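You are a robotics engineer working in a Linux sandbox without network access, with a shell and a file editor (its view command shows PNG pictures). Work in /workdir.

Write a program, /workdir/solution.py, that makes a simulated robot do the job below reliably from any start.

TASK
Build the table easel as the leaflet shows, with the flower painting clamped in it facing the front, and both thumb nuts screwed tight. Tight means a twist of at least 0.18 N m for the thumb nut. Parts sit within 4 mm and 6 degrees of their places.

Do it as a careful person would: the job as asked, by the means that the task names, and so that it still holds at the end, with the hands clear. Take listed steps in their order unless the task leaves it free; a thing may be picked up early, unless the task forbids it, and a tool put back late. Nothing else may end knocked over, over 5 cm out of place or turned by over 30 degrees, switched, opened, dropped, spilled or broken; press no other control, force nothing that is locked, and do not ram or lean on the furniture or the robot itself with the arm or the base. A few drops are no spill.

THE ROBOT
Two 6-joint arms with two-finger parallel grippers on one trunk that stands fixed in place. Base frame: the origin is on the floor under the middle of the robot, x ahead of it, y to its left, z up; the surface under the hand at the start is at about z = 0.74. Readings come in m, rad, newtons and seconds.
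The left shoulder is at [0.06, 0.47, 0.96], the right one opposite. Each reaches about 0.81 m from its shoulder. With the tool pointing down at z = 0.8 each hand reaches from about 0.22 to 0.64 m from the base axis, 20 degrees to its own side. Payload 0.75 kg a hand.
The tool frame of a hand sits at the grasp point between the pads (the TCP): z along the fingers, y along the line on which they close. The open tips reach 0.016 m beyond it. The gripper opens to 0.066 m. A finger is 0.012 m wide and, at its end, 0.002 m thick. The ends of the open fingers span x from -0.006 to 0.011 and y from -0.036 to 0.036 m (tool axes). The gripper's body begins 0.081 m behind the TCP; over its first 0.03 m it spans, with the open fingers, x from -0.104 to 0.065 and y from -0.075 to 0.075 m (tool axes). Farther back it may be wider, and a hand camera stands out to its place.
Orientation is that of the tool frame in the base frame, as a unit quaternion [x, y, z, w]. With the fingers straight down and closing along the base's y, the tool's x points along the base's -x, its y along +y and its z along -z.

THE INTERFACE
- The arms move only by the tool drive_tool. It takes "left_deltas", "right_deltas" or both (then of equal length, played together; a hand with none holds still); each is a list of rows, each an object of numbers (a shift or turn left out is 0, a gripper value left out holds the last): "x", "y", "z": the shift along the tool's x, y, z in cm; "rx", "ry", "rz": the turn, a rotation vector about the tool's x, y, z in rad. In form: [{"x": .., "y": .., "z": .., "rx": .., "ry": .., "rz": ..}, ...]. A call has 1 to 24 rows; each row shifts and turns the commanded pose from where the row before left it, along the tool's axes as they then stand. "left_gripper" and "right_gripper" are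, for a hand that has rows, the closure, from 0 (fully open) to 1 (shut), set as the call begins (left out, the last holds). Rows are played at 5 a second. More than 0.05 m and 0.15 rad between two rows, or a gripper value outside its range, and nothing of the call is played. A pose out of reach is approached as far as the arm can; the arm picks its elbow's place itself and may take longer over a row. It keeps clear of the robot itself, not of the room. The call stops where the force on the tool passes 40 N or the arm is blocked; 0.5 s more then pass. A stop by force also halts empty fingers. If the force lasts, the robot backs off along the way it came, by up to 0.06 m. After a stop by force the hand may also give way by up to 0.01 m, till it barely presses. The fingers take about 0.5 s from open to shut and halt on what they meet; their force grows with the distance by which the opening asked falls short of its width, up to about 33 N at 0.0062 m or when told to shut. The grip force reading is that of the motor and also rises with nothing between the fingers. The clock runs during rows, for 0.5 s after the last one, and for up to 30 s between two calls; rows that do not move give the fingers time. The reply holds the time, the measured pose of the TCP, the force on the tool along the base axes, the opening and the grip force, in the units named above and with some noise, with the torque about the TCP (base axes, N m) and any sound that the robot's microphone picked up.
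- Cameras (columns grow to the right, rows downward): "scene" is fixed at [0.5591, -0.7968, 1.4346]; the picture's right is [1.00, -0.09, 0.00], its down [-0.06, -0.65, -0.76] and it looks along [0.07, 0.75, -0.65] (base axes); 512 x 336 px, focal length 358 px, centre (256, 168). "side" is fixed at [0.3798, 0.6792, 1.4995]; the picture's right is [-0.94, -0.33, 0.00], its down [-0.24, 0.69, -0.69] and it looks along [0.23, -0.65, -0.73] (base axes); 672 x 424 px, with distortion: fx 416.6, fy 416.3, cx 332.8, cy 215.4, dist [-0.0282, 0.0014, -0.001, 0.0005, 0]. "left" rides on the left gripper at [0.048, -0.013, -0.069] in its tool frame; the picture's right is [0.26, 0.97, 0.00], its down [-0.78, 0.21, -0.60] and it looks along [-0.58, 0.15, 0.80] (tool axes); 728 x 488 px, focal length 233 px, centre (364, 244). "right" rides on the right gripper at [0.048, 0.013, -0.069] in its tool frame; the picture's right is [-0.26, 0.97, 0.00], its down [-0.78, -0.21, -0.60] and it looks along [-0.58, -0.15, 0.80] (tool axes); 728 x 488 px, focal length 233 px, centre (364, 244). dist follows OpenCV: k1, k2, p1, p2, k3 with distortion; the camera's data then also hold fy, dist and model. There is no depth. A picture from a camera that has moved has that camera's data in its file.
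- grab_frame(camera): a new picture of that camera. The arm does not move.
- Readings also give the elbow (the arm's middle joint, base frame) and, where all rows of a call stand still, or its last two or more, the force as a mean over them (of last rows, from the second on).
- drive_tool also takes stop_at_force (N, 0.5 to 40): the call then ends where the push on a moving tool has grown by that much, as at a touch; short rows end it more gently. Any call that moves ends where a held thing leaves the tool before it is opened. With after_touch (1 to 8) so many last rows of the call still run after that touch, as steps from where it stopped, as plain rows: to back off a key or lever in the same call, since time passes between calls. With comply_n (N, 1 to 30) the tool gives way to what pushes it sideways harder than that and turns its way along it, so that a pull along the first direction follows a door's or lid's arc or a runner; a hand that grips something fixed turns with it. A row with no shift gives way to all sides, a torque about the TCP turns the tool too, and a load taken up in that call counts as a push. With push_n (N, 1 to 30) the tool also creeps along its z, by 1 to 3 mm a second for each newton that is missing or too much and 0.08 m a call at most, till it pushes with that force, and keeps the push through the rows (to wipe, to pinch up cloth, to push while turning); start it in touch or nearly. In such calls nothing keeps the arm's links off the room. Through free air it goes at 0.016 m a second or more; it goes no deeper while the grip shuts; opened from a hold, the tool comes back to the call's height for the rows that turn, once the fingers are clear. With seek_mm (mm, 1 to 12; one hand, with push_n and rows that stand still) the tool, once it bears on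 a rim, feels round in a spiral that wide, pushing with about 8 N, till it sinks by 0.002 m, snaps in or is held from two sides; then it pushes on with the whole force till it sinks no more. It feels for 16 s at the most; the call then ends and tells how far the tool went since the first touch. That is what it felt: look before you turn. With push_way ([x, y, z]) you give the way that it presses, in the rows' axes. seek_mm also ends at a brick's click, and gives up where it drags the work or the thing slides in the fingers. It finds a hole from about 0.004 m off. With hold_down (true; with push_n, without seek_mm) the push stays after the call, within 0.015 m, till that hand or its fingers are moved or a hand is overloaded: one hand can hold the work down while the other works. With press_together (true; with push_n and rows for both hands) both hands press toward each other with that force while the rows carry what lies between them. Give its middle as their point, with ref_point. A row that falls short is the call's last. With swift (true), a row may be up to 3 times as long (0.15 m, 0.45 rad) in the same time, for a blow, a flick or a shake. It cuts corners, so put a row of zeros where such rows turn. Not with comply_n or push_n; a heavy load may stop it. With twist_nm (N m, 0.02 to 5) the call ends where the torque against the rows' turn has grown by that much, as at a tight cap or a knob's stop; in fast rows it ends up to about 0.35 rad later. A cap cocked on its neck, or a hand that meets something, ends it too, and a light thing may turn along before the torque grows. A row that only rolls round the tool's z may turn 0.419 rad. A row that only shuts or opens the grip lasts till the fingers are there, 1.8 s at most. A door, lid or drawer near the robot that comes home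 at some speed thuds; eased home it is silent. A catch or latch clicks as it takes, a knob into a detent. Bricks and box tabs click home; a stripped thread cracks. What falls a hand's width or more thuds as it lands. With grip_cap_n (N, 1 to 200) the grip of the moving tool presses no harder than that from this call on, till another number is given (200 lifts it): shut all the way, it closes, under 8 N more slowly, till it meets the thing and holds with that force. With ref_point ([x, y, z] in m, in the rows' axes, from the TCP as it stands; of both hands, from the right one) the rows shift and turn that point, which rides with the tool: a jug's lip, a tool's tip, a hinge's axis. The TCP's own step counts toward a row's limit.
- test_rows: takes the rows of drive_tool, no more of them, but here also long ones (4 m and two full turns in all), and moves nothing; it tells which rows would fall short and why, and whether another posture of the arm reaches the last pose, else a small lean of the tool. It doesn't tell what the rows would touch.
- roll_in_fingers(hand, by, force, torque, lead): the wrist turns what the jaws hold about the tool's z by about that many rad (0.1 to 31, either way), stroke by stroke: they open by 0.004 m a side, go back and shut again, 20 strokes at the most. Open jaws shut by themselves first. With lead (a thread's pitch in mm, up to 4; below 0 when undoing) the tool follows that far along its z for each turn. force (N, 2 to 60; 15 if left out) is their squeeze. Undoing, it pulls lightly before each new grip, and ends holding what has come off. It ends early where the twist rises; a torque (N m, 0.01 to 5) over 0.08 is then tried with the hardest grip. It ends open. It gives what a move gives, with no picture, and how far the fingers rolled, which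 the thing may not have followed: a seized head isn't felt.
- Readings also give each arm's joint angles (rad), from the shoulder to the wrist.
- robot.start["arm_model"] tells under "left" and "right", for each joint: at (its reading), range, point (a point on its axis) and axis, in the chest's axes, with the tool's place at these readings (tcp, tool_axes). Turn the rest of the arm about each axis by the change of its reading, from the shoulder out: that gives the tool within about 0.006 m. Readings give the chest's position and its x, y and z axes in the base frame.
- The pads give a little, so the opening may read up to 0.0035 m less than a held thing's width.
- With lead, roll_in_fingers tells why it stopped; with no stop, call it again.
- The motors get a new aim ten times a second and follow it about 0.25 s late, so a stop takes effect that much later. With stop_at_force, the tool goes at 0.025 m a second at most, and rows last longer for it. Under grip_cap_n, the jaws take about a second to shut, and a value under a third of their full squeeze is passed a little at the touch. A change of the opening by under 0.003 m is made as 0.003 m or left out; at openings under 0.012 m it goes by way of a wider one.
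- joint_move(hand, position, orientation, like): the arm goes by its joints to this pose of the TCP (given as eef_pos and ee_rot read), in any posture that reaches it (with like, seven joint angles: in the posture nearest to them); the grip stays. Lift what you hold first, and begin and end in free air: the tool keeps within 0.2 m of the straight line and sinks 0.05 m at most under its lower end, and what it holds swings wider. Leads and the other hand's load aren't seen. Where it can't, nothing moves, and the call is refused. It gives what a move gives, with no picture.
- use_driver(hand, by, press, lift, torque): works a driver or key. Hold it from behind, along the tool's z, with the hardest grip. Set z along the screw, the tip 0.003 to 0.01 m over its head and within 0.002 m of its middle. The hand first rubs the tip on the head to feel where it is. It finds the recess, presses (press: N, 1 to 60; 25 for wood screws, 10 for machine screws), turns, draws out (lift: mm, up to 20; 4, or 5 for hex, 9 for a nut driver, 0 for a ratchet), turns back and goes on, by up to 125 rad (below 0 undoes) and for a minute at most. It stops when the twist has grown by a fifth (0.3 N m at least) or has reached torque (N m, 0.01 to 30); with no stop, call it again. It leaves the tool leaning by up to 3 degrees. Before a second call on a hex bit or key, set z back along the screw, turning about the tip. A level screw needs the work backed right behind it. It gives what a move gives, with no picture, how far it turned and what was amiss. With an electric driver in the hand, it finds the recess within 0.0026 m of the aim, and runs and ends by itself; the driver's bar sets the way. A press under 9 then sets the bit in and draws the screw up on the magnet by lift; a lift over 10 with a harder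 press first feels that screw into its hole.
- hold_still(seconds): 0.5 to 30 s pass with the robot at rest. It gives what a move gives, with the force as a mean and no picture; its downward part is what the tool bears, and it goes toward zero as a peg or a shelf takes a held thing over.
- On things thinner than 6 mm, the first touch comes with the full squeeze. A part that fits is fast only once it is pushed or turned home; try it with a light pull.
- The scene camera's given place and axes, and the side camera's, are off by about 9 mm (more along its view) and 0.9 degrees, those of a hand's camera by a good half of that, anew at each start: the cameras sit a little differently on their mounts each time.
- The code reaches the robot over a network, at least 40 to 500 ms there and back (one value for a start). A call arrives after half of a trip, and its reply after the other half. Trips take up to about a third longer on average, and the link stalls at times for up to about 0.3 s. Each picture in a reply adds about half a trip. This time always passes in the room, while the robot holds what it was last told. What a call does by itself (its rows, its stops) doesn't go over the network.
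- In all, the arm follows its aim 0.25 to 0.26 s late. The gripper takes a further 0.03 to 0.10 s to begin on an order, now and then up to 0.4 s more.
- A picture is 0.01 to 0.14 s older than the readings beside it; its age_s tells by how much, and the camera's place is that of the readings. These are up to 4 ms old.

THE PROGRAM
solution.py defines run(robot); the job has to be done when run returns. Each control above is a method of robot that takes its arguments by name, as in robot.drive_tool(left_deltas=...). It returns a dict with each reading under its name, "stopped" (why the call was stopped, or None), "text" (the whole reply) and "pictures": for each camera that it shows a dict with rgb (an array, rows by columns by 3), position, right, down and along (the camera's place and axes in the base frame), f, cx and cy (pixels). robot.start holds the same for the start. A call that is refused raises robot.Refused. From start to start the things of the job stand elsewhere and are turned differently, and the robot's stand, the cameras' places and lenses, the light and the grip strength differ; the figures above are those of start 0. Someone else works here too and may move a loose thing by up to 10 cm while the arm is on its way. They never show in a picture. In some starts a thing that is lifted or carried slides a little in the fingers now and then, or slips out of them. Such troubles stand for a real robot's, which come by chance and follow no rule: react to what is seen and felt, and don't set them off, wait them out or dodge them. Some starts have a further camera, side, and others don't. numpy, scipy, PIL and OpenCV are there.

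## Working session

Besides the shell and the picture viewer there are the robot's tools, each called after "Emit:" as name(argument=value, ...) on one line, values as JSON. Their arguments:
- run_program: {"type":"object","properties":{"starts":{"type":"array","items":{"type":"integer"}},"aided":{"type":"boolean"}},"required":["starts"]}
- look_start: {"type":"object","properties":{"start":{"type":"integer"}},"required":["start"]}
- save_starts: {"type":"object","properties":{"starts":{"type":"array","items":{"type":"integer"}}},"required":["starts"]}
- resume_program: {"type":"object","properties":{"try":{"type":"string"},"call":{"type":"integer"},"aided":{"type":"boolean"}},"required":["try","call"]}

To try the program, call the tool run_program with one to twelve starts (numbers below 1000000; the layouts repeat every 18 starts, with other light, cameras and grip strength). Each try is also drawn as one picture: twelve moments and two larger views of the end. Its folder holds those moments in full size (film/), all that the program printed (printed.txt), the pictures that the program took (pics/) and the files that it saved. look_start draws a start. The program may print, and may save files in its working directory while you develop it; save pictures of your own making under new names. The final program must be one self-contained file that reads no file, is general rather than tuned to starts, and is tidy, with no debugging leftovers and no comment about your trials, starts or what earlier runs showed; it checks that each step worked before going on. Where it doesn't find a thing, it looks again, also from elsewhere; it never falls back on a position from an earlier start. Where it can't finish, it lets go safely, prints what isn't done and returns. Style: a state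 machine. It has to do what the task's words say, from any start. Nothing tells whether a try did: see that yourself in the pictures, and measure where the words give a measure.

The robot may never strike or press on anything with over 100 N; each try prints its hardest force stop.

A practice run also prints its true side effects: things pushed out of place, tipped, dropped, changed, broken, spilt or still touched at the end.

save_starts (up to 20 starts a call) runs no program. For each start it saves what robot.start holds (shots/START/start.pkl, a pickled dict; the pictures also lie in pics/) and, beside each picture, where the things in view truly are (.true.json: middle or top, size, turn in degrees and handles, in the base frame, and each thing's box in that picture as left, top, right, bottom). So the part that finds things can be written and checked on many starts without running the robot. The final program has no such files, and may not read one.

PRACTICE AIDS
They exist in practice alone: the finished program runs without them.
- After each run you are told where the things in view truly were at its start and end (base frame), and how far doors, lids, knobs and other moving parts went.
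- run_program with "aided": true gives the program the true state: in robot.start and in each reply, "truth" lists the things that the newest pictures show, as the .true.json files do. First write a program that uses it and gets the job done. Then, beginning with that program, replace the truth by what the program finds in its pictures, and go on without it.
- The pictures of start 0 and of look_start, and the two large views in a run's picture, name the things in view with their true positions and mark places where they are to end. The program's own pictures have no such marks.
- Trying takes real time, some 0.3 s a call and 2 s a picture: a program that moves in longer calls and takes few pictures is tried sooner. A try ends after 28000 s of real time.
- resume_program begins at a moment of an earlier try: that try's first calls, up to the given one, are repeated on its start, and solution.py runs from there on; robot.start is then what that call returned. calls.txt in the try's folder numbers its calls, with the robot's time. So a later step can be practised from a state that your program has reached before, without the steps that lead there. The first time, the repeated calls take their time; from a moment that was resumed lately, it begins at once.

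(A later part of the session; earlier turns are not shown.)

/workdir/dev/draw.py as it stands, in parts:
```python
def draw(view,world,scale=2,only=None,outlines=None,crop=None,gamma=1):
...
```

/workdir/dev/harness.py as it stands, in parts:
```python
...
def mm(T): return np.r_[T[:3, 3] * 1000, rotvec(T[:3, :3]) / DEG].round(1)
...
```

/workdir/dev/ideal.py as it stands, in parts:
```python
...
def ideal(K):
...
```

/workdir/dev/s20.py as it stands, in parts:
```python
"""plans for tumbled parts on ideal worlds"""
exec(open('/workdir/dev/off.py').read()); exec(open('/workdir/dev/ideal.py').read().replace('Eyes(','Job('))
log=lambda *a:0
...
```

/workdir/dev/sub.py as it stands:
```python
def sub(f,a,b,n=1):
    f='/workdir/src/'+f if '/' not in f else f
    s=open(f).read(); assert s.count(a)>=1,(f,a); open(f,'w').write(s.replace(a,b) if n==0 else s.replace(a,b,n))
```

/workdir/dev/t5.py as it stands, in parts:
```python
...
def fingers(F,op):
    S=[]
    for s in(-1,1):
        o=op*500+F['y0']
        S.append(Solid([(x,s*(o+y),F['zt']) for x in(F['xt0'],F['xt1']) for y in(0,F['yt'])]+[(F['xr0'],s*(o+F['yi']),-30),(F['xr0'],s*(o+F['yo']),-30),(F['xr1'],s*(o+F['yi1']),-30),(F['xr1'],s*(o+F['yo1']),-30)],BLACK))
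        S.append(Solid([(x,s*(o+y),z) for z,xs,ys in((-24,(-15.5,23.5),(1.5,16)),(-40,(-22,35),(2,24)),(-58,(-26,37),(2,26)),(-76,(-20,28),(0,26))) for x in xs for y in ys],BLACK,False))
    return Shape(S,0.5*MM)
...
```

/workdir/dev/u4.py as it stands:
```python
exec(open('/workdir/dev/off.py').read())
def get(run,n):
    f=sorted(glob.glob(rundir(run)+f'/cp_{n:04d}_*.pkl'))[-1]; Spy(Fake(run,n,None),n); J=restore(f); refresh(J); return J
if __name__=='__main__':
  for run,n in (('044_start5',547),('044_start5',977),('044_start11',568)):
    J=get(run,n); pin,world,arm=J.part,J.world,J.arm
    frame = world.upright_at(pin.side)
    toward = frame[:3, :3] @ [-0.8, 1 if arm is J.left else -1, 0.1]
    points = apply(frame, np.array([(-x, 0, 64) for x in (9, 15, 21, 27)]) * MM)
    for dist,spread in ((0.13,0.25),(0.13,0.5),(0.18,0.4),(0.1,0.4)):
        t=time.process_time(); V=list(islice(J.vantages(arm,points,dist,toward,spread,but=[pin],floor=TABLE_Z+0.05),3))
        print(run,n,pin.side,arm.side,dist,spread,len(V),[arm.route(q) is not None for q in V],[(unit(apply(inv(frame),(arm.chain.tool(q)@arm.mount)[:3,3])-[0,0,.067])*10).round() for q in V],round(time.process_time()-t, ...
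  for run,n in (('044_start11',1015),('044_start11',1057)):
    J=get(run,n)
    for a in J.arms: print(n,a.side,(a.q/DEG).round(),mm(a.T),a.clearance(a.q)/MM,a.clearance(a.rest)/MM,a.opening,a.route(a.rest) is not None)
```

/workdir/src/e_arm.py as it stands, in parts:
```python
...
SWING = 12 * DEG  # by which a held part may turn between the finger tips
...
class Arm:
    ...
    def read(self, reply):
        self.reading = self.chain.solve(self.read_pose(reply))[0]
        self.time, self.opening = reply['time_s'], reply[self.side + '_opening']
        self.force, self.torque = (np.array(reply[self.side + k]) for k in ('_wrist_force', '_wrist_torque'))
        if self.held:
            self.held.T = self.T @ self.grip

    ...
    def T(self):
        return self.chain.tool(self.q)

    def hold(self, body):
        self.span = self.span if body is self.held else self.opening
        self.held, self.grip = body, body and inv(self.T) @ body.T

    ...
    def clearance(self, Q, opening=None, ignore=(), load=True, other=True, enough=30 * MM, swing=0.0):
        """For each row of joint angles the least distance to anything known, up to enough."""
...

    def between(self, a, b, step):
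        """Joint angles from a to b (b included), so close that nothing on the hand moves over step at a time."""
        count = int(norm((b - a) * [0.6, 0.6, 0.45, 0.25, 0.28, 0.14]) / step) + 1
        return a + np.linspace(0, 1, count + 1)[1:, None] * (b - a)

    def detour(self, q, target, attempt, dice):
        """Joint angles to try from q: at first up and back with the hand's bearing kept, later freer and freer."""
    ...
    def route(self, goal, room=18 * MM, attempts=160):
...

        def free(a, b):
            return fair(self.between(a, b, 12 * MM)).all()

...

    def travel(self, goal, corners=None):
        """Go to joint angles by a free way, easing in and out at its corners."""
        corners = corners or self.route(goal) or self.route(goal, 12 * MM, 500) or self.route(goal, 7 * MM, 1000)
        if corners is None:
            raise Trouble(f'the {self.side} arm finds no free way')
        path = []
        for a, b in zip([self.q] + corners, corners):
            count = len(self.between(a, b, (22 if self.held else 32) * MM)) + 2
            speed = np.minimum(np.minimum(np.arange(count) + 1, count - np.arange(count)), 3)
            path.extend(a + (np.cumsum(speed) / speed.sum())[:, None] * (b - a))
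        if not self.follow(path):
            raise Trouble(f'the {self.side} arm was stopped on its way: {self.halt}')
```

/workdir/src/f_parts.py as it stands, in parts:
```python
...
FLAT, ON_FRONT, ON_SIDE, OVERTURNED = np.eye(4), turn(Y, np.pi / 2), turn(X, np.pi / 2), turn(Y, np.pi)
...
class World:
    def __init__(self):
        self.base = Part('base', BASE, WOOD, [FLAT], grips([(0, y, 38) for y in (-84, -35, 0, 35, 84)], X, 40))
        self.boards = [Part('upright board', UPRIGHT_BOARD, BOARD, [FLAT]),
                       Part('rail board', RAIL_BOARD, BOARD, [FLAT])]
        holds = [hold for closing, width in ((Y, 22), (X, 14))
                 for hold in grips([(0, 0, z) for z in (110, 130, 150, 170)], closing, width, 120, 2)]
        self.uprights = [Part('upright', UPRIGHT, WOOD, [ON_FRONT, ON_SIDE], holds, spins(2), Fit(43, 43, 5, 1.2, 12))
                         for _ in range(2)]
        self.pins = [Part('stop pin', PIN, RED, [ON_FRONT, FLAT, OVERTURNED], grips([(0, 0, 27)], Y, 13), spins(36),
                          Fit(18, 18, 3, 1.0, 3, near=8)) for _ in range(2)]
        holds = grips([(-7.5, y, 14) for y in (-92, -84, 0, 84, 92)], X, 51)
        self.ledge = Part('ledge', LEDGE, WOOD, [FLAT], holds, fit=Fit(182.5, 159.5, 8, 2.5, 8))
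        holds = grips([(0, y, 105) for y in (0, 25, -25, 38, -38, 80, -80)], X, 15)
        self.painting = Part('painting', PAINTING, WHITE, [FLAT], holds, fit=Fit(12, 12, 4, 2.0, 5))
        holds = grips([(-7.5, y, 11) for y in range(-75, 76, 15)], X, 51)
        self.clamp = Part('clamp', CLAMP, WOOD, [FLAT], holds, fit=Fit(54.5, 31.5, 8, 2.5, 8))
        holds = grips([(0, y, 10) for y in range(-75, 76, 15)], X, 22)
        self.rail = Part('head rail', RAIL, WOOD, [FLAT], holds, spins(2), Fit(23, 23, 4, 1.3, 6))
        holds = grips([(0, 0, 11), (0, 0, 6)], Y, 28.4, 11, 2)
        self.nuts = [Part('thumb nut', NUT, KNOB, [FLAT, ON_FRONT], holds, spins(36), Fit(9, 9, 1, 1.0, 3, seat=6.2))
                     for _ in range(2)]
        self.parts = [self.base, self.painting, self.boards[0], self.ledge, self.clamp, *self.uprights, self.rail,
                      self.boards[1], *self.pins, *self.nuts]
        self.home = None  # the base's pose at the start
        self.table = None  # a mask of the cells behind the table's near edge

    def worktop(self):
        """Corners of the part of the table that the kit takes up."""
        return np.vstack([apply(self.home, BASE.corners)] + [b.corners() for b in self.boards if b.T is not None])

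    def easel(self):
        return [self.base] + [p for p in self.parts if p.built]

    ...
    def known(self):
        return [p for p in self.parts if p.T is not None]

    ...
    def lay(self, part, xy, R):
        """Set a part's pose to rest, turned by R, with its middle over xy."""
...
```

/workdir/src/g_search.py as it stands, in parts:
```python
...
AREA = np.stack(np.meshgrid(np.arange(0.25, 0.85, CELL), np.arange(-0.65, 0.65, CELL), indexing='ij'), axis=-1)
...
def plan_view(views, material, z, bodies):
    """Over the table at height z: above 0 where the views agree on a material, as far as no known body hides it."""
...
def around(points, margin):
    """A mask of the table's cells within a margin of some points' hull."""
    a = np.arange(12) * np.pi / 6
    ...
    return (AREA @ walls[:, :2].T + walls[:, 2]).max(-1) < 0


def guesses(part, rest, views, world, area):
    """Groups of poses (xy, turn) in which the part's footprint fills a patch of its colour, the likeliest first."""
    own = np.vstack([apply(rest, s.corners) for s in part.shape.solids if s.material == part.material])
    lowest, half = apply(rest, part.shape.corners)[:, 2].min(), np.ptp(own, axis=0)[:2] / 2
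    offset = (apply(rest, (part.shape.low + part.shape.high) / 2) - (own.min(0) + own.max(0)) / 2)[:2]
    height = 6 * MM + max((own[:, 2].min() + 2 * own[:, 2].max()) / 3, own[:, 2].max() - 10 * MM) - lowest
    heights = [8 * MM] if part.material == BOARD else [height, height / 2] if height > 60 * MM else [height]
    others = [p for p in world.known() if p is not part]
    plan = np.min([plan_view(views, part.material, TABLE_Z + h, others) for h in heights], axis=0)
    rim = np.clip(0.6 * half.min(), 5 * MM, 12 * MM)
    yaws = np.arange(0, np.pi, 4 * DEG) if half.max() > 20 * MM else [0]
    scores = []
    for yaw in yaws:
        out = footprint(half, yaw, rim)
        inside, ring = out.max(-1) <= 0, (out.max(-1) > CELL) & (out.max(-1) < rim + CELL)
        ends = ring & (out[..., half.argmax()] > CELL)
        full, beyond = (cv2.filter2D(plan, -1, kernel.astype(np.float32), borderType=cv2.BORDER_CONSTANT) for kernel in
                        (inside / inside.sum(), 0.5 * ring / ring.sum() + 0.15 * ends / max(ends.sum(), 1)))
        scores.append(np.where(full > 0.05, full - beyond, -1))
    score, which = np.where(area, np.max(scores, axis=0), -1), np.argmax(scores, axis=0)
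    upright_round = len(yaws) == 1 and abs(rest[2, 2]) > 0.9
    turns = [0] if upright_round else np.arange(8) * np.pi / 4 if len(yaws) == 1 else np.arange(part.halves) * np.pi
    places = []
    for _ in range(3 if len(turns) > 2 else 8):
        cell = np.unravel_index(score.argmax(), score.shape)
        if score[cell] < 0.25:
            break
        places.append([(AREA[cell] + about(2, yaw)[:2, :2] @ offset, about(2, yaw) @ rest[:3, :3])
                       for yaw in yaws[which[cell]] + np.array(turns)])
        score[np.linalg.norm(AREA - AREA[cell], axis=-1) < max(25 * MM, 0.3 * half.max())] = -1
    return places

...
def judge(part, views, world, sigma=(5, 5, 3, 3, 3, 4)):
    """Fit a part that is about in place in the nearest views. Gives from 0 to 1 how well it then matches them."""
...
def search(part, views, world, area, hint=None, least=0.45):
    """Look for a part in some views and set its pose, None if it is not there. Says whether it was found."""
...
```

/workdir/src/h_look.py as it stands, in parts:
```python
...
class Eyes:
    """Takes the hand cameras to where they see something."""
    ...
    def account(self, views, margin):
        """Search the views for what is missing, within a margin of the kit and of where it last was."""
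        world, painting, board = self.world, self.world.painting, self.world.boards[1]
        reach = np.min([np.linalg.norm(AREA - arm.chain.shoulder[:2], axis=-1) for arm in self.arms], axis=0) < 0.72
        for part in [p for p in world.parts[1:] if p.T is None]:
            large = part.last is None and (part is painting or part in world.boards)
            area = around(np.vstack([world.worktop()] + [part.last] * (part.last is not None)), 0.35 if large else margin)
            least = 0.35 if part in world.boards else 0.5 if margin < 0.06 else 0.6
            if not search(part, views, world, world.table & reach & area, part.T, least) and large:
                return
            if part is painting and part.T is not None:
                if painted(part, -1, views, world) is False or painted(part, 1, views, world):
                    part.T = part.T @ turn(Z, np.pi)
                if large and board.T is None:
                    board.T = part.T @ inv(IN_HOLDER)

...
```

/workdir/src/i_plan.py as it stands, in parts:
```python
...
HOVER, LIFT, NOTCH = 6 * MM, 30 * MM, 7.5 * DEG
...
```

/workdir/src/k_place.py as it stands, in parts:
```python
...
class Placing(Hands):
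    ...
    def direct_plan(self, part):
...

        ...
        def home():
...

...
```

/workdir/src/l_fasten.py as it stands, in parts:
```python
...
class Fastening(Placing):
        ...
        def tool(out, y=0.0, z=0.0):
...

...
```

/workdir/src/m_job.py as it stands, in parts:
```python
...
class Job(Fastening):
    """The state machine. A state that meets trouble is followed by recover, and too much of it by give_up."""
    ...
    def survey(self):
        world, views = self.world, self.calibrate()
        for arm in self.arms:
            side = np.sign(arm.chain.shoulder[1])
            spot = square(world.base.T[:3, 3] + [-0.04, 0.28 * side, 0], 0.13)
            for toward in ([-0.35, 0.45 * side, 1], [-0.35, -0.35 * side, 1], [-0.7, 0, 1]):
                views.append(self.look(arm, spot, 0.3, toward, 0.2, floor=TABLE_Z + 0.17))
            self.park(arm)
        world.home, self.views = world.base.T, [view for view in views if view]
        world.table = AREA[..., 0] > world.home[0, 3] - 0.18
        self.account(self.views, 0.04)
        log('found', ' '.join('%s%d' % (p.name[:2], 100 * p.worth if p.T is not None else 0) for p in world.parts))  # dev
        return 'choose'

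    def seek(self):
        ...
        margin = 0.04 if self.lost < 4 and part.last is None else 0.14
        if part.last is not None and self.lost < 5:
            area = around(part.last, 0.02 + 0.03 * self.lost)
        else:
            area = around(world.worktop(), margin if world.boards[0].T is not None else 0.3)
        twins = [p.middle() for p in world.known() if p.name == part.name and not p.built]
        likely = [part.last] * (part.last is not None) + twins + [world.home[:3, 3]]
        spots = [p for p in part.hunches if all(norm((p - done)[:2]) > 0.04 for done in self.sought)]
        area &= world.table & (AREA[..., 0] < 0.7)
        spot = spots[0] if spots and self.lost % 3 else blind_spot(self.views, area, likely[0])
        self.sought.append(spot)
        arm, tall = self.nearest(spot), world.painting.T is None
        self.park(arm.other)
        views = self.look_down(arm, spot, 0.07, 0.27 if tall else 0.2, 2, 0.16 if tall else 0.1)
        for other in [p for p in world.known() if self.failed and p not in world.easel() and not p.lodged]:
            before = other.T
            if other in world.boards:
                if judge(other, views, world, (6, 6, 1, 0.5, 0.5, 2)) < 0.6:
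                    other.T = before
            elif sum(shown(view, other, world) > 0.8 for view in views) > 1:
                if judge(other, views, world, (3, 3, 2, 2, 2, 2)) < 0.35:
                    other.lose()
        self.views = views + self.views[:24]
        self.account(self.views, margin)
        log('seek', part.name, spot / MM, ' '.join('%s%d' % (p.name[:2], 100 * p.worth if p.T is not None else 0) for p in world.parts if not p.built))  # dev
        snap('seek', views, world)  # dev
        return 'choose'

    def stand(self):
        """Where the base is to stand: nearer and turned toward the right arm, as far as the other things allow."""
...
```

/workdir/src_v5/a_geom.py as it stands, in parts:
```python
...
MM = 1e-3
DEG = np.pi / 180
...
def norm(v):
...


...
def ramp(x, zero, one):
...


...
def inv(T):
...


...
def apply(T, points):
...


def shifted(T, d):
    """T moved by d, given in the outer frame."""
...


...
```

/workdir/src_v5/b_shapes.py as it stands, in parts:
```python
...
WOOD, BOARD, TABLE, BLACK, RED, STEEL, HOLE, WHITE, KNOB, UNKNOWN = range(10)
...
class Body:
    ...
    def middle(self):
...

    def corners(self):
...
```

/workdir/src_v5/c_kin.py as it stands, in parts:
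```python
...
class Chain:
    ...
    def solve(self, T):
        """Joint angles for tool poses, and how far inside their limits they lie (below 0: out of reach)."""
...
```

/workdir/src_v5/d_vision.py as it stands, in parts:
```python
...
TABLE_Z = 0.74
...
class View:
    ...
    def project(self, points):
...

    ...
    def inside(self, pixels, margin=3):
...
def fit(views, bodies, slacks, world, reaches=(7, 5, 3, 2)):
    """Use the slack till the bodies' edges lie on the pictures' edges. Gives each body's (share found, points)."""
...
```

```bash
cd /workdir && grep -v "^\[[0-9]*\]   " runs/057_start301/log.txt | cut -c1-170 | head -60; for s in 300 302 303 304 305 306 307; do echo $s; grep -h "DROP" runs/057_start$s/log.txt | cut -c1-120; done
```

```text
[0] == survey0 t=0
[58] painted 0.2
[58] found ba90 pa94 up75 le96 cl89 up96 up97 he98 ra124 st76 st0 th76 th69
[58] == choose0 t=189
[58] == seek0 t=189
[62] seek stop pin [ 602.5 -362.5  760. ] ba90 pa94 up75 le96 cl89 up96 up97 he98 ra124 st76 st0 th76 th69
[63] == choose0 t=230
[63] == seek0 t=230
[69] seek stop pin [ 715.6 -141.6  734.9] ba90 pa94 up75 le96 cl89 up96 up97 he98 ra124 st76 st0 th76 th69
[70] == choose0 t=253
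[70] == seek0 t=253
[75] seek stop pin [ 472.5 -360.   760. ] ba90 pa94 up75 le96 cl89 up96 up97 he98 ra124 st76 st0 th76 th69
[76] == choose0 t=270
[76] == seek0 t=270
[81] seek stop pin [ 709.7 -209.6  750.3] ba90 pa94 up75 le96 cl89 up96 up97 he98 ra124 st76 st0 th76 th69
[82] == choose0 t=288
[82] == seek0 t=288
[87] seek stop pin [ 675.3 -174.9  747.6] ba90 pa94 up75 le96 cl89 up96 up97 he98 ra124 st76 st0 th76 th69
[88] == choose0 t=307
[88] == seek0 t=307
[93] seek stop pin [ 650.  -462.5  760. ] ba90 pa94 up75 le96 cl89 up96 up97 he98 ra124 st76 st0 th76 th69
[94] == choose0 t=327
[94] == seek0 t=327
[98] seek stop pin [ 452.5 -322.5  760. ] ba90 pa94 up75 le96 cl89 up96 up97 he98 ra124 st76 st0 th76 th69
[99] == choose0 t=344
[99] == seek0 t=344
[104] seek stop pin [ 500.  -452.5  760. ] ba90 pa94 up75 le96 cl89 up96 up97 he98 ra124 st76 st0 th76 th69
[105] == choose0 t=360
[105] == seek0 t=360
[109] seek stop pin [ 457.5 -197.5  760. ] ba90 pa94 up75 le96 cl89 up96 up97 he98 ra124 st76 st0 th76 th69
[110] == choose0 t=375
[110] == seek0 t=375
[115] seek stop pin [640. 235. 760.] ba90 pa94 up75 le96 cl89 up96 up97 he98 ra124 st76 st0 th76 th69
[116] == choose0 t=394
[116] == seek0 t=394
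[120] seek stop pin [485.  217.5 760. ] ba90 pa94 up75 le96 cl89 up96 up97 he98 ra124 st76 st0 th76 th69
[121] == choose0 t=409
[121] == seek0 t=409
[126] seek stop pin [ 450. -145.  760.] ba90 pa94 up75 le96 cl89 up96 up97 he98 ra124 st76 st0 th76 th69
[127] == choose0 t=429
[127] == seek0 t=429
[132] seek stop pin [545.  -42.5 760. ] ba90 pa94 up75 le96 cl89 up96 up97 he98 ra124 st76 st0 th76 th69
[133] == choose0 t=446
[133] == seek0 t=446
[137] seek stop pin [470.  -12.5 760. ] ba90 pa94 up75 le96 cl89 up96 up97 he98 ra124 st76 st0 th76 th69
[138] == choose0 t=459
[138] == seek0 t=459
[142] seek stop pin [ 670.  -367.5  760. ] ba90 pa94 up75 le96 cl89 up96 up97 he98 ra124 st76 st0 th76 th69
[143] == choose0 t=474
[143] == seek0 t=474
[149] seek stop pin [ 750.7 -188.9  753.4] ba90 pa94 up75 le96 cl89 up96 up97 he98 ra124 st76 st0 th76 th69
[150] == choose0 t=495
[150] == seek0 t=495
[155] seek stop pin [ 490.  -402.5  760. ] ba90 pa94 up75 le96 cl89 up96 up97 he98 ra124 st76 st0 th76 th69
[156] == choose0 t=512
[156] == seek0 t=512
[162] seek stop pin [662.5  -5.  760. ] ba90 pa94 up75 le96 cl89 up96 up97 he98 ra124 st76 st0 th76 th69
[163] == choose0 t=533
[163] == seek0 t=533
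[167] seek stop pin [ 645. -210.  760.] ba90 pa94 up75 le96 cl89 up96 up97 he98 ra124 st76 st0 th76 th69
300
[241] DROP stop pin at [ 515.7 -227.7  844.3] height 82.75
[413] DROP ledge at [449.3 358.8 896.6] height 138.29
[611] DROP clamp at [493.5 365.  917.8] height 163.27
302
[107] DROP upright at [ 539.5 -303.9  833.7] height 68.19
[277] DROP stop pin at [ 534.  -146.5  920.8] height 169.81
303
[112] DROP upright at [ 483.3 -328.9  815.6] height 49.78
[1007] DROP clamp at [510.7 210.4 817.9] height 58.91
[1225] DROP thumb nut at [ 386.8 -356.1  900.4] height 142.29
304
[269] DROP stop pin at [ 401.2 -421.2  899.1] height 142.97
305
[234] DROP stop pin at [ 382.9 -281.3  830.9] height 73.23
[330] DROP stop pin at [ 439.6 -209.3  811. ] height 46.8
[716] DROP head rail at [580.4 289.7 805.6] height 48.83
[1037] DROP thumb nut at [ 504.6 -264.3  840.6] height 83.48
306
[196] DROP upright at [ 594.5 -286.1  876.1] height 113.21
[457] DROP ledge at [497.7 296.8 906.9] height 146.25
[691] DROP clamp at [536.2 299.4 879.7] height 123.19
[811] DROP head rail at [568.9 345.5 856.2] height 101.79
[1189] DROP thumb nut at [ 572.8 -180.6  926.9] height 172.49
307
[297] DROP stop pin at [ 469.6 -146.6  822.9] height 65.18
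[595] DROP clamp at [546.5 289.4 826.7] height 70.39
[1020] DROP thumb nut at [ 473.7 -339.3  886.2] height 126.73
```

```bash
cd /workdir && cat > dev/u32.py <<'E'
exec(open('/workdir/dev/u4.py').read().split("if __name__")[0])
J=get('057_start301',156); W=J.world; pin=[n for n in W.pins if n.T is None][0]; p=np.array([0.507,-0.426,0.746])
ims=[]; print(mm(W.boards[0].T))
for v in J.views:
    px,d=v.project(p)
    if v.inside(px,10) and d<0.3:
        c=np.clip(px,50,v.size-50).astype(int); ims.append(draw(v,W.known(),3,crop=(c[0]-50,c[1]-50,c[0]+50,c[1]+50))); print(v.n,round(d,2),end=' | ')
ims=(ims+[ims[0]*0]*8)[:8]
cv2.imwrite('/workdir/v/a.png',np.vstack([np.hstack(ims[:4]),np.hstack(ims[4:])]))
area=around(p,0.1)
for rest in pin.rests:
    pin.T=None
    for group in guesses(pin,rest,J.views,W,area):
        for xy,R in group:
            W.lay(pin,xy,R); z=pin.middle()[2]; s=judge(pin,J.views,W); a=pin.middle(); s2=judge(pin,J.views,W,(4,4,3,12,12,4))
            print(rest[2,2].round(),xy*1000,round(z*1000),'%.2f'%s,a*1000,'%.2f'%s2,pin.middle()*1000,pin.T[:3,2])
E
python dev/u32.py
```

```text
[ 552.5 -215.3  739.7    0.     0.    -1.8]Traceback (most recent call last):
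  File "/workdir/dev/u32.py", line 7, in <module>
    c=np.clip(px,50,v.size-50).astype(int); ims.append(draw(v,W.known(),3,crop=(c[0]-50,c[1]-50,c[0]+50,c[1]+50))); print(v.n,round(d,2),end=' | ')
                                                                                                                              ~~~~~^^^^^
TypeError: type numpy.ndarray doesn't define __round__ method
```

View /workdir/v/a.png

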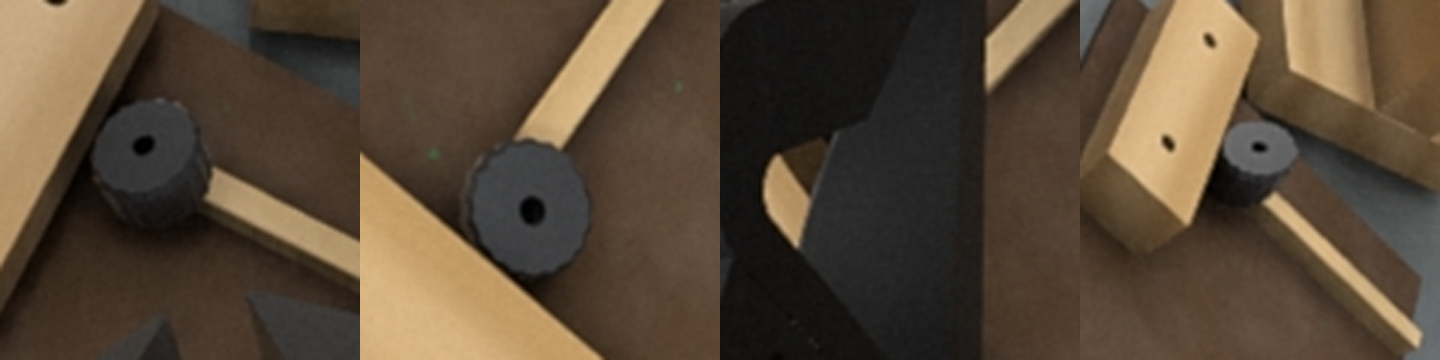

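```bash
cd /workdir && sed -i 's/round(d,2)/round(float(d[0] if np.ndim(d) else d),2)/' dev/u32.py && python dev/u32.py
```

```text
[ 552.5 -215.3  739.7    0.     0.    -1.8]
153 0.2 | 155 0.18 | 140 0.24 | 142 0.15 | 126 0.3 | 107 0.21 | 109 0.12 | 101 0.2 | 104 0.18 | 96 0.25 | 98 0.17 | 84 0.18 | 
```

View /workdir/v/a.png

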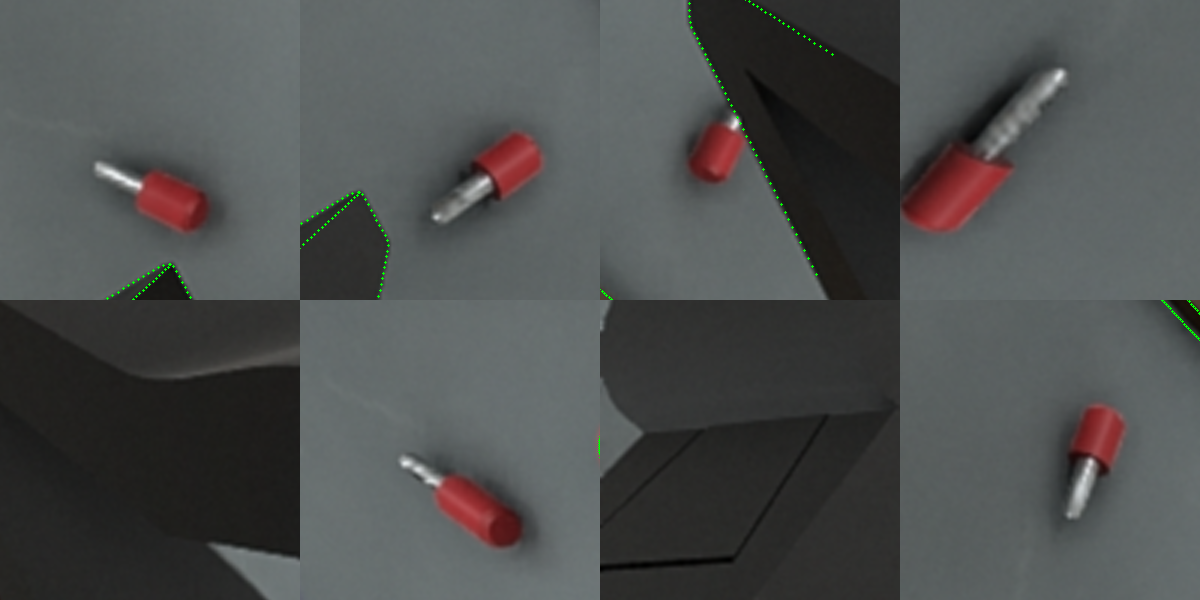

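```bash
cd /workdir && cat > /tmp/e6.py <<'E'
exec(open('/workdir/dev/sub.py').read())
sub('g_search.py','''    height = 6 * MM + max((own[:, 2].min() + 2 * own[:, 2].max()) / 3, own[:, 2].max() - 10 * MM) - lowest
    heights = [8 * MM] if part.material == BOARD else [height, height / 2] if height > 60 * MM else [height]
    others = [p for p in world.known() if p is not part]
    plan = np.min([plan_view(views, part.material, TABLE_Z + h, others) for h in heights], axis=0)
    rim = np.clip(0.6 * half.min(), 5 * MM, 12 * MM)
    yaws = np.arange(0, np.pi, 4 * DEG) if half.max() > 20 * MM else [0]
''','''    height = 6 * MM + max((own[:, 2].min() + 2 * own[:, 2].max()) / 3, own[:, 2].max() - 10 * MM) - lowest
    heights = [8 * MM] if part.material == BOARD else [height, height / 2] if height > 60 * MM else [height]
    others, small = [p for p in world.known() if p is not part], half.max() < 20 * MM
    plan = np.min([plan_view(views, part.material, TABLE_Z + h, others) for h in heights], axis=0)
    if small:  # it shows apart from view to view if it lies on the bare table and not on a board
        plan = np.maximum(plan, plan_view(views, part.material, TABLE_Z + height - 7 * MM, others))
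    rim = np.clip(0.6 * half.min(), 5 * MM, 12 * MM)
    yaws = [0] if small else np.arange(0, np.pi, 4 * DEG)
''')
sub('g_search.py','''    upright_round = len(yaws) == 1 and abs(rest[2, 2]) > 0.9
    turns = [0] if upright_round else np.arange(8) * np.pi / 4 if len(yaws) == 1 else np.arange(part.halves) * np.pi
''','''    turns = np.arange(part.halves) * np.pi if not small else np.arange(1 if abs(rest[2, 2]) > 0.9 else 8) * np.pi / 4
''')
E
python /tmp/e6.py; cat > dev/u33.py <<'E'
exec(open('/workdir/dev/u4.py').read().split("if __name__")[0])
p=np.array([0.507,-0.426,0.746])
for n in (58,63,76,99,105,156):
    J=get('057_start301',n); W=J.world; pin=[n for n in W.pins if n.T is None][0]
    for V in (J.views,J.views[:2]):
        area=around(W.worktop(),0.14)&W.table
        G=guesses(pin,ON_FRONT,V,W,area); ok=search(pin,V,W,area,None,0.6)
        print(n,len(V),[(g[0][0]*1000).round() for g in G],'%.2f'%pin.worth,ok and pin.middle()*1000); pin.T=None
E
python dev/u33.py
```

```text
58 18 [array([ 506., -413.]), array([ 714., -135.]), array([ 681., -190.])] 0.95 [ 518.4 -423.5  745. ]
58 2 [array([ 709., -125.]), array([ 679., -175.]), array([ 729., -143.])] 0.67 [ 515.8 -401.7  762.4]
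63 20 [array([ 509., -415.]), array([ 681., -190.]), array([ 714., -135.])] 0.91 [ 518.1 -423.4  745.8]
63 2 [array([ 509., -415.]), array([ 679., -200.]), array([ 709., -148.])] 0.90 [ 518.3 -423.5  746.1]
76 24 [array([ 509., -415.]), array([ 716., -135.]), array([ 684., -190.])] 0.93 [ 518.2 -423.7  746.4]
76 2 [array([ 506., -413.]), array([ 696., -150.]), array([ 731., -128.])] 0.89 [ 518.5 -424.2  746.1]
99 26 [array([ 509., -415.]), array([ 719., -135.]), array([ 686., -190.])] 0.93 [ 518.2 -423.7  746.4]
99 2 [array([ 504., -410.]), array([ 696., -145.]), array([ 679., -195.])] 0.88 [ 518.3 -423.9  746.4]
105 26 [array([ 509., -415.]), array([ 719., -135.]), array([ 686., -188.])] 0.87 [ 518.3 -423.4  746.1]
105 2 [array([ 506., -415.]), array([ 674., -215.]), array([ 704., -158.])] 0.86 [ 518.1 -423.7  746.8]
156 26 [array([ 509., -415.]), array([ 719., -135.]), array([ 689., -188.])] 0.87 [ 518.1 -423.7  746.8]
156 2 [array([ 506., -415.]), array([ 671., -200.]), array([ 729., -203.])] 0.87 [ 518.1 -423.7  746.5]
```

```bash
cd /workdir && cat > /tmp/e7.py <<'E'
exec(open('/workdir/dev/sub.py').read())
sub('g_search.py',"for _ in range(3 if len(turns) > 2 else 8):","for _ in range(5 if len(turns) > 2 else 8):")
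sub('m_job.py','''        self.account(self.views, margin)
        log('seek\'''','''        self.account(self.views, margin)
        if part.T is None and part not in world.boards:  # older views may be out of date
            hunches = part.hunches
            search(part, views, world, world.table & around(spot, 0.08), least=0.7)
            part.hunches += hunches
        log('seek\'''')
E
python /tmp/e7.py; sed -n '/def detour/,/def route/p' src/e_arm.py
cat > dev/s22.py <<'E'
"""carry routes on ideal worlds: how near the table's edge and how high the load goes"""
exec(open('/workdir/dev/off.py').read()); exec(open('/workdir/dev/ideal.py').read().replace('Eyes(','Job('))
log=lambda *a:0
for K in map(int,sys.argv[1:]):
    J=ideal(K); W=J.world; W.home=W.base.T; W.edge=edge=W.home[0,3]-0.19; W.table=AREA[...,0]>edge+0.01; W.base.T=J.stand(); row=[K]
    for a in J.arms: a.reading=a.rest-a.offset
    for parts,J.side in J.steps:
        cost,best,part=min(((*J.direct_plan(p),p) for p in parts if not p.built),key=lambda p:p[0])
        if best and part is not W.painting:
            arm,g,pick,place=best; part.T=shifted(part.T@part.alike[pick],Z*LIFT); arm.reading=arm.chain.solve(part.T@g.T)[0]-arm.offset; arm.opening=g.width; arm.hold(part)
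            goal=arm.chain.solve(W.place(part,J.side,part.fit.way+HOVER+10*MM)@part.alike[place]@g.T)[0]; t=time.process_time()
            got=[]; arm.follow=lambda path,**k: got.append(np.array(path)) or True
            try:
                arm.travel(goal); P=apply(np.eye(4),(arm.chain.tool(got[0])@arm.grip@[*(part.shape.low+part.shape.high)/2,1])[:,:3])
                row.append('%s %d/%d z%d%s'%(part.name[-3:],(P[0,0]-edge)/MM,(P[:,0].min()-edge)/MM,(P[:,2].max()-TABLE_Z)/MM,' %ds'%(time.process_time()-t) if time.process_time()-t>3 else ''))
            except Trouble: row.append(part.name[-3:]+' none')
            arm.hold(None); arm.reading=arm.rest-arm.offset
        part.built,part.side=True,J.side; part.out=part.fit.seat; part.T=W.place(part,J.side,part.out)
    print(*row,sep=' | ',flush=True)
E
(timeout 550 python dev/s22.py 0 2 4 6 8 10 12 14 16 > /tmp/a.txt 2>&1 &); timeout 550 python dev/s22.py 1 3 5 7 9 11 13 15 17; sleep 20; cat /tmp/a.txt
```

```text
    def detour(self, q, target, attempt, dice):
        """Joint angles to try from q: at first up and back with the hand's bearing kept, later freer and freer."""
        if attempt > 12 and dice.random() < 0.5:
            high = np.r_[target[0], -0.3, 1.4, target[3:]] + dice.normal(size=6) * [0.3, 0.2, 0.2, 0.6, 0.4, 0.6]
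            return np.clip(q + (high - q) * dice.random(6) ** 0.5 * (dice.random(6) < 0.6), self.chain.low, self.chain.high)
        T = self.chain.tool(q)
        inward = unit((self.chain.shoulder - T[:3, 3]) * [1, 1, 0])
        weights = dice.random(3) ** 2 if attempt > 3 else np.array([1, 0.3 * (attempt // 2), 0.3])
        shift = (0.04 + 0.14 * dice.random()) * unit(weights @ [Z, -T[:3, 2], inward])
        new, margin = self.chain.solve(nudged(T, np.r_[shift, dice.normal(size=3) * min(0.004 * attempt, 0.4)]))
        return new if margin > 0 else q

    def route(self, goal, room=18 * MM, attempts=160):
1 | ght 146/107 z317 | ght 209/148 z317 | pin 91/64 z167 | pin 51/51 z499 | dge 59/-4 z360 | amp 140/78 z357 | ail 206/137 z356 | nut 88/53 z410 | nut 84/68 z410
3 | ght 131/100 z317 | ght 195/148 z317 | pin 165/43 z163 | pin 76/48 z177 | dge 71/6 z360 | amp 152/89 z357 | ail 218/137 z356 | nut 67/34 z410 | nut 54/54 z410
5 | ght 145/115 z317 | ght 209/161 z317 | pin 36/-29 z259 | pin 42/-195 z767 | dge 49/-8 z469 | amp 131/113 z397 | ail 192/116 z384 | nut 75/46 z350 | nut 94/66 z410
7 | ght 127/99 z317 | ght 191/142 z317 | pin 248/130 z533 3s | pin 30/-10 z203 11s | dge 38/-15 z490 3s | amp 119/60 z359 | ail 185/125 z380 | nut 71/34 z410 | nut 72/45 z410
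9 | ght 141/108 z317 | ght 205/149 z317 | pin 97/67 z142 | pin 239/108 z147 | dge 49/17 z649 | amp 140/49 z450 | ail 206/136 z537 | nut 60/29 z350 | nut 66/36 z410
11 | ght 158/19 z737 | ght 220/156 z317 | pin 38/-11 z754 6s | pin 120/92 z167 | dge 52/0 z478 | amp 133/80 z362 | ail 200/142 z409 | nut 67/34 z410 | nut 86/54 z410
13 | ght 141/108 z317 | ght 205/149 z317 | pin 37/37 z141 | pin 97/64 z148 | dge 64/14 z629 | amp 147/95 z375 | ail 214/110 z394 | nut 71/40 z350 | nut 85/56 z410
15 | ght 133/102 z317 | ght 197/158 z318 | pin 242/25 z526 8s | pin 33/18 z684 6s | amp 151/72 z374 | ail 228/115 z371 | nut 62/30 z410 | nut 77/77 z410
17 | ght 155/103 z317 | ght 219/160 z317 | pin 41/-37 z256 | pin 86/57 z167 | dge 73/19 z505 | amp 153/96 z358 | ail 219/148 z528 | nut 91/50 z348 | nut 82/82 z410
0 | ght 147/107 z317 | ght 211/148 z317 | pin 97/35 z542 | pin 44/-180 z732 | dge 67/5 z360 | amp 148/88 z357 | ail 214/137 z541 | nut 97/58 z410 | nut 77/46 z410
2 | ght 141/88 z317 | ght 205/144 z317 | pin 23/12 z164 | pin 32/32 z143 | dge 76/21 z514 | amp 158/78 z375 | ail 223/65 z678 | nut 53/24 z350 | nut 66/66 z410
4 | ght 147/118 z317 | ght 211/160 z317 | pin 107/24 z305 | pin 38/-216 z753 | dge 51/-9 z429 | amp 132/76 z358 | ail 198/81 z695 | nut 49/17 z410 | nut 59/30 z410
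6 | ght 142/108 z317 | ght 206/149 z317 | pin 26/1 z166 | pin 54/23 z135 | dge 51/21 z510 | amp 137/63 z375 | ail 202/138 z539 | nut 52/21 z348 | nut 74/74 z410
8 | ght 143/115 z317 | ght 207/178 z317 | pin 244/87 z595 | pin 34/-40 z576 4s | dge 31/8 z415 | amp 151/94 z359 | ail 217/133 z380 | nut 82/50 z410 | nut 74/74 z410
10 | ght 133/103 z317 | ght 197/167 z317 | pin 153/63 z737 4s | pin 222/145 z323 | dge 71/32 z492 | amp 138/128 z375 | ail 216/125 z724 | nut 78/78 z410 | nut 52/52 z410
12 | ght 156/120 z317 | ght 220/161 z317 | pin 39/-5 z145 | pin 95/-91 z656 3s | dge 68/15 z450 | amp 147/88 z359 | ail 213/147 z357 | nut 65/64 z348 | nut 77/50 z410
14 | ght 207/107 z317 | ght 143/111 z317 | pin 38/9 z176 | pin 111/76 z149 | dge 76/-79 z389 | amp 161/98 z357 | ail 227/137 z356 | nut 77/-2 z410 | nut 81/81 z410
16 | ght 144/106 z317 | ght 208/147 z317 | pin 36/13 z156 | pin 105/75 z157 | dge 49/-31 z706 | amp 149/87 z438 | ail 215/137 z355 | nut 97/28 z410 | nut 74/74 z410
```

```bash
cd /workdir && python - <<'E'
s=open('/workdir/src/e_arm.py').read()
a=s.index("    def between(self"); b=s.index("    def detour(self")
s=s[:a]+'''    def between(self, a, b, step):
        """Joint angles from a to b (b included), so close that nothing on the hand moves over step at a time."""
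        count = int(norm((b - a) * LEVERS) / step) + 1
        return a + np.linspace(0, 1, count + 1)[1:, None] * (b - a)

'''+s[b:]
a=s.index("    def route(self"); b=s.index("        def free(a, b):")
s=s[:a]+'''    def roominess(self, goal, room):
        """A test whether rows of joint angles keep room from everything, but near where the arm is and near its goal.

        A long load gets more room, as it may droop in the fingers.
        """
        ends = np.array([self.q, goal])
        swings = {0.0, SWING * ramp(room, 7 * MM, 18 * MM) * bool(self.held)}
        tight = {swing: self.clearance(ends, enough=room + 1 * MM, swing=swing) - 1 * MM for swing in swings}

        def fair(Q):
            away = cdist(self.chain.tool(Q)[:, :3, 3], self.chain.tool(ends)[:, :3, 3])
            needed = {swing: np.minimum((tight[swing] + (0.15 + swing) * away).min(1), room) for swing in swings}
            return np.all([self.clearance(Q, enough=room, swing=s) + 1e-6 >= needed[s] for s in swings], axis=0)
        return fair

    def route(self, goal, room=18 * MM, attempts=160):
        """Corners of a free way in joint angles, or None."""
        start, dice, fair = self.q, np.random.default_rng(attempts), self.roominess(goal, room)

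'''+s[b:]
s=s.replace('''    def travel(self, goal''','''    def exposure(self, corners, ceiling):
        """How much of a way the load spends above a ceiling or near the table's edge, and a little for its length."""
        Q = np.vstack([corners[0]] + [self.between(a, b, 20 * MM) for a, b in zip(corners, corners[1:])])
        x, _, z = (self.chain.tool(Q) @ np.r_[apply(inv(self.T), self.held.middle()), 1])[:, :3].T
        risk = 0.3 + np.maximum(z - ceiling, 0) / 0.15 + np.maximum(self.world.edge + 0.06 - x, 0) / 0.03
        return np.linalg.norm(np.diff(Q, axis=0) * LEVERS, axis=1) @ (risk[1:] + risk[:-1]) / 2

    def over_the_table(self, corners):
        """Bend a way, as far as ample room is left, so that the load is carried low and not past the table's edge."""
        dice, fair = np.random.default_rng(0), self.roominess(corners[-1], 28 * MM)
        ceiling = self.chain.tool(np.array([self.q, corners[-1]]))[:, 2, 3].max() + 0.03
        way = [self.q] + [q for a, b in zip([self.q] + corners, corners) for q in self.between(a, b, 0.3)]
        before = self.exposure(way, ceiling)
        for attempt in range(200 * (len(way) - 2)):
            k = 1 + attempt % (len(way) - 2)
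            a, q, b = way[k - 1:k + 2]
            q = q + dice.random() ** 2 * ((a + b) / 2 - q) + dice.normal(size=6) * 0.04 * dice.random() / LEVERS
            q = np.clip(q, self.chain.low + 0.05, self.chain.high - 0.05)
            if self.exposure([a, q, b], ceiling) < 0.97 * self.exposure(way[k - 1:k + 2], ceiling):
                if all(fair(self.between(*ends, 12 * MM)).all() for ends in ((a, q), (q, b))):
                    way[k] = q
        return way[1:] if self.exposure(way, ceiling) < 0.8 * before else corners

    def travel(self, goal''')
s=s.replace('''        path = []
        for a, b in zip([self.q] + corners, corners):''','''        corners, path = self.over_the_table(corners) if self.held else corners, []
        for a, b in zip([self.q] + corners, corners):''')
s=s.replace('''JERK = ''','''LEVERS = np.array([0.6, 0.6, 0.45, 0.25, 0.28, 0.14])  # about how far the hand moves with a radian of each joint
JERK = ''',1)
open('/workdir/src/e_arm.py','w').write(s)
exec(open('/workdir/dev/sub.py').read())
sub('f_parts.py','''        self.table = None  # a mask of the cells behind the table's near edge
''','''        self.edge = None  # the x of the table's near edge
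''')
sub('f_parts.py','''    def easel(self):''','''    def table(self):
        return AREA[..., 0] > self.edge + 0.01

    def easel(self):''')
sub('h_look.py',"world.table & reach","world.table() & reach")
sub('m_job.py',"area &= world.table &","area &= world.table() &")
sub('m_job.py',"world.table & around(spot","world.table() & around(spot")
sub('m_job.py',"world.table = AREA[..., 0] > world.home[0, 3] - 0.18","world.edge = world.home[0, 3] - 0.19")
E
sed -i 's/if E.world.table is None and E.world.home is not None: E.world.table = .*/E.world.__dict__.pop("table", None)\n        if E.world.edge is None and E.world.home is not None: E.world.edge = E.world.home[0, 3] - 0.19/' dev/harness.py; sed -i 's/ W.table=AREA\[...,0\]>edge+0.01;//' dev/s22.py
(timeout 550 python dev/s22.py 0 2 4 8 12 14  > /tmp/a.txt 2>&1 &); timeout 550 python dev/s22.py 1 5 7 11 15 17; sleep 20; cat /tmp/a.txt
```

```text
1 | ght 148/132 z215 | ght 209/149 z227 | pin 91/85 z102 | pin 50/50 z97 | dge 60/54 z333 4s | amp 140/127 z321 | ail 206/154 z326 | nut 88/53 z410 | nut 86/86 z315
5 | ght 146/142 z254 | ght 210/187 z239 | pin 36/20 z108 | pin 42/23 z303 5s | dge 49/42 z343 5s | amp 131/113 z397 4s | ail 190/164 z318 | nut 75/59 z333 | nut 96/96 z332
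7 | ght 129/129 z215 | ght 192/192 z227 | pin 247/130 z332 4s | pin 35/35 z146 11s | dge 39/32 z336 6s | amp 119/97 z323 | ail 186/169 z325 | nut 74/74 z347 | nut 74/74 z310
11 | ght 158/153 z224 | ght 220/186 z232 | pin 38/24 z344 7s | pin 121/121 z89 | dge 53/42 z329 6s | amp 134/124 z310 | ail 200/169 z324 | nut 70/70 z331 | nut 89/89 z309
15 | ght 134/134 z239 | ght 197/186 z235 | pin 242/90 z157 8s | pin 34/34 z316 7s | amp 151/151 z320 | ail 229/164 z336 | nut 66/66 z321 | nut 77/77 z335
17 | ght 155/142 z236 | ght 220/187 z231 | pin 42/42 z171 | pin 85/80 z104 | dge 73/60 z351 5s | amp 153/135 z316 | ail 220/164 z305 | nut 91/50 z348 | nut 82/82 z410
0 | ght 149/132 z214 | ght 213/161 z222 | pin 101/95 z99 | pin 47/47 z104 | dge 68/57 z326 4s | amp 148/118 z320 | ail 214/154 z323 | nut 99/99 z345 | nut 79/75 z321
2 | ght 142/81 z221 | ght 206/172 z241 | pin 26/26 z106 | pin 33/33 z110 | dge 77/58 z358 4s | amp 157/133 z337 | ail 223/149 z330 | nut 55/55 z350 | nut 66/66 z324
4 | ght 148/142 z223 | ght 212/164 z229 | pin 107/105 z105 | pin 40/40 z355 3s | dge 53/46 z333 5s | amp 132/103 z318 | ail 198/164 z321 | nut 52/52 z410 | nut 60/60 z318
8 | ght 145/145 z231 | ght 208/208 z236 | pin 242/130 z381 3s | pin 34/24 z281 5s | dge 34/28 z319 5s | amp 151/130 z319 | ail 217/185 z322 | nut 83/83 z333 | nut 74/74 z318
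12 | ght 157/142 z241 | ght 220/162 z216 | pin 40/33 z103 | pin 95/72 z331 4s | dge 68/45 z340 5s | amp 147/126 z312 | ail 213/164 z312 | nut 65/64 z348 | nut 79/79 z322
14 | ght 207/132 z232 | ght 145/145 z250 | pin 42/42 z105 | pin 114/80 z103 | dge 77/60 z294 | amp 162/141 z333 | ail 227/154 z328 | nut 80/80 z366 | nut 81/81 z324
```

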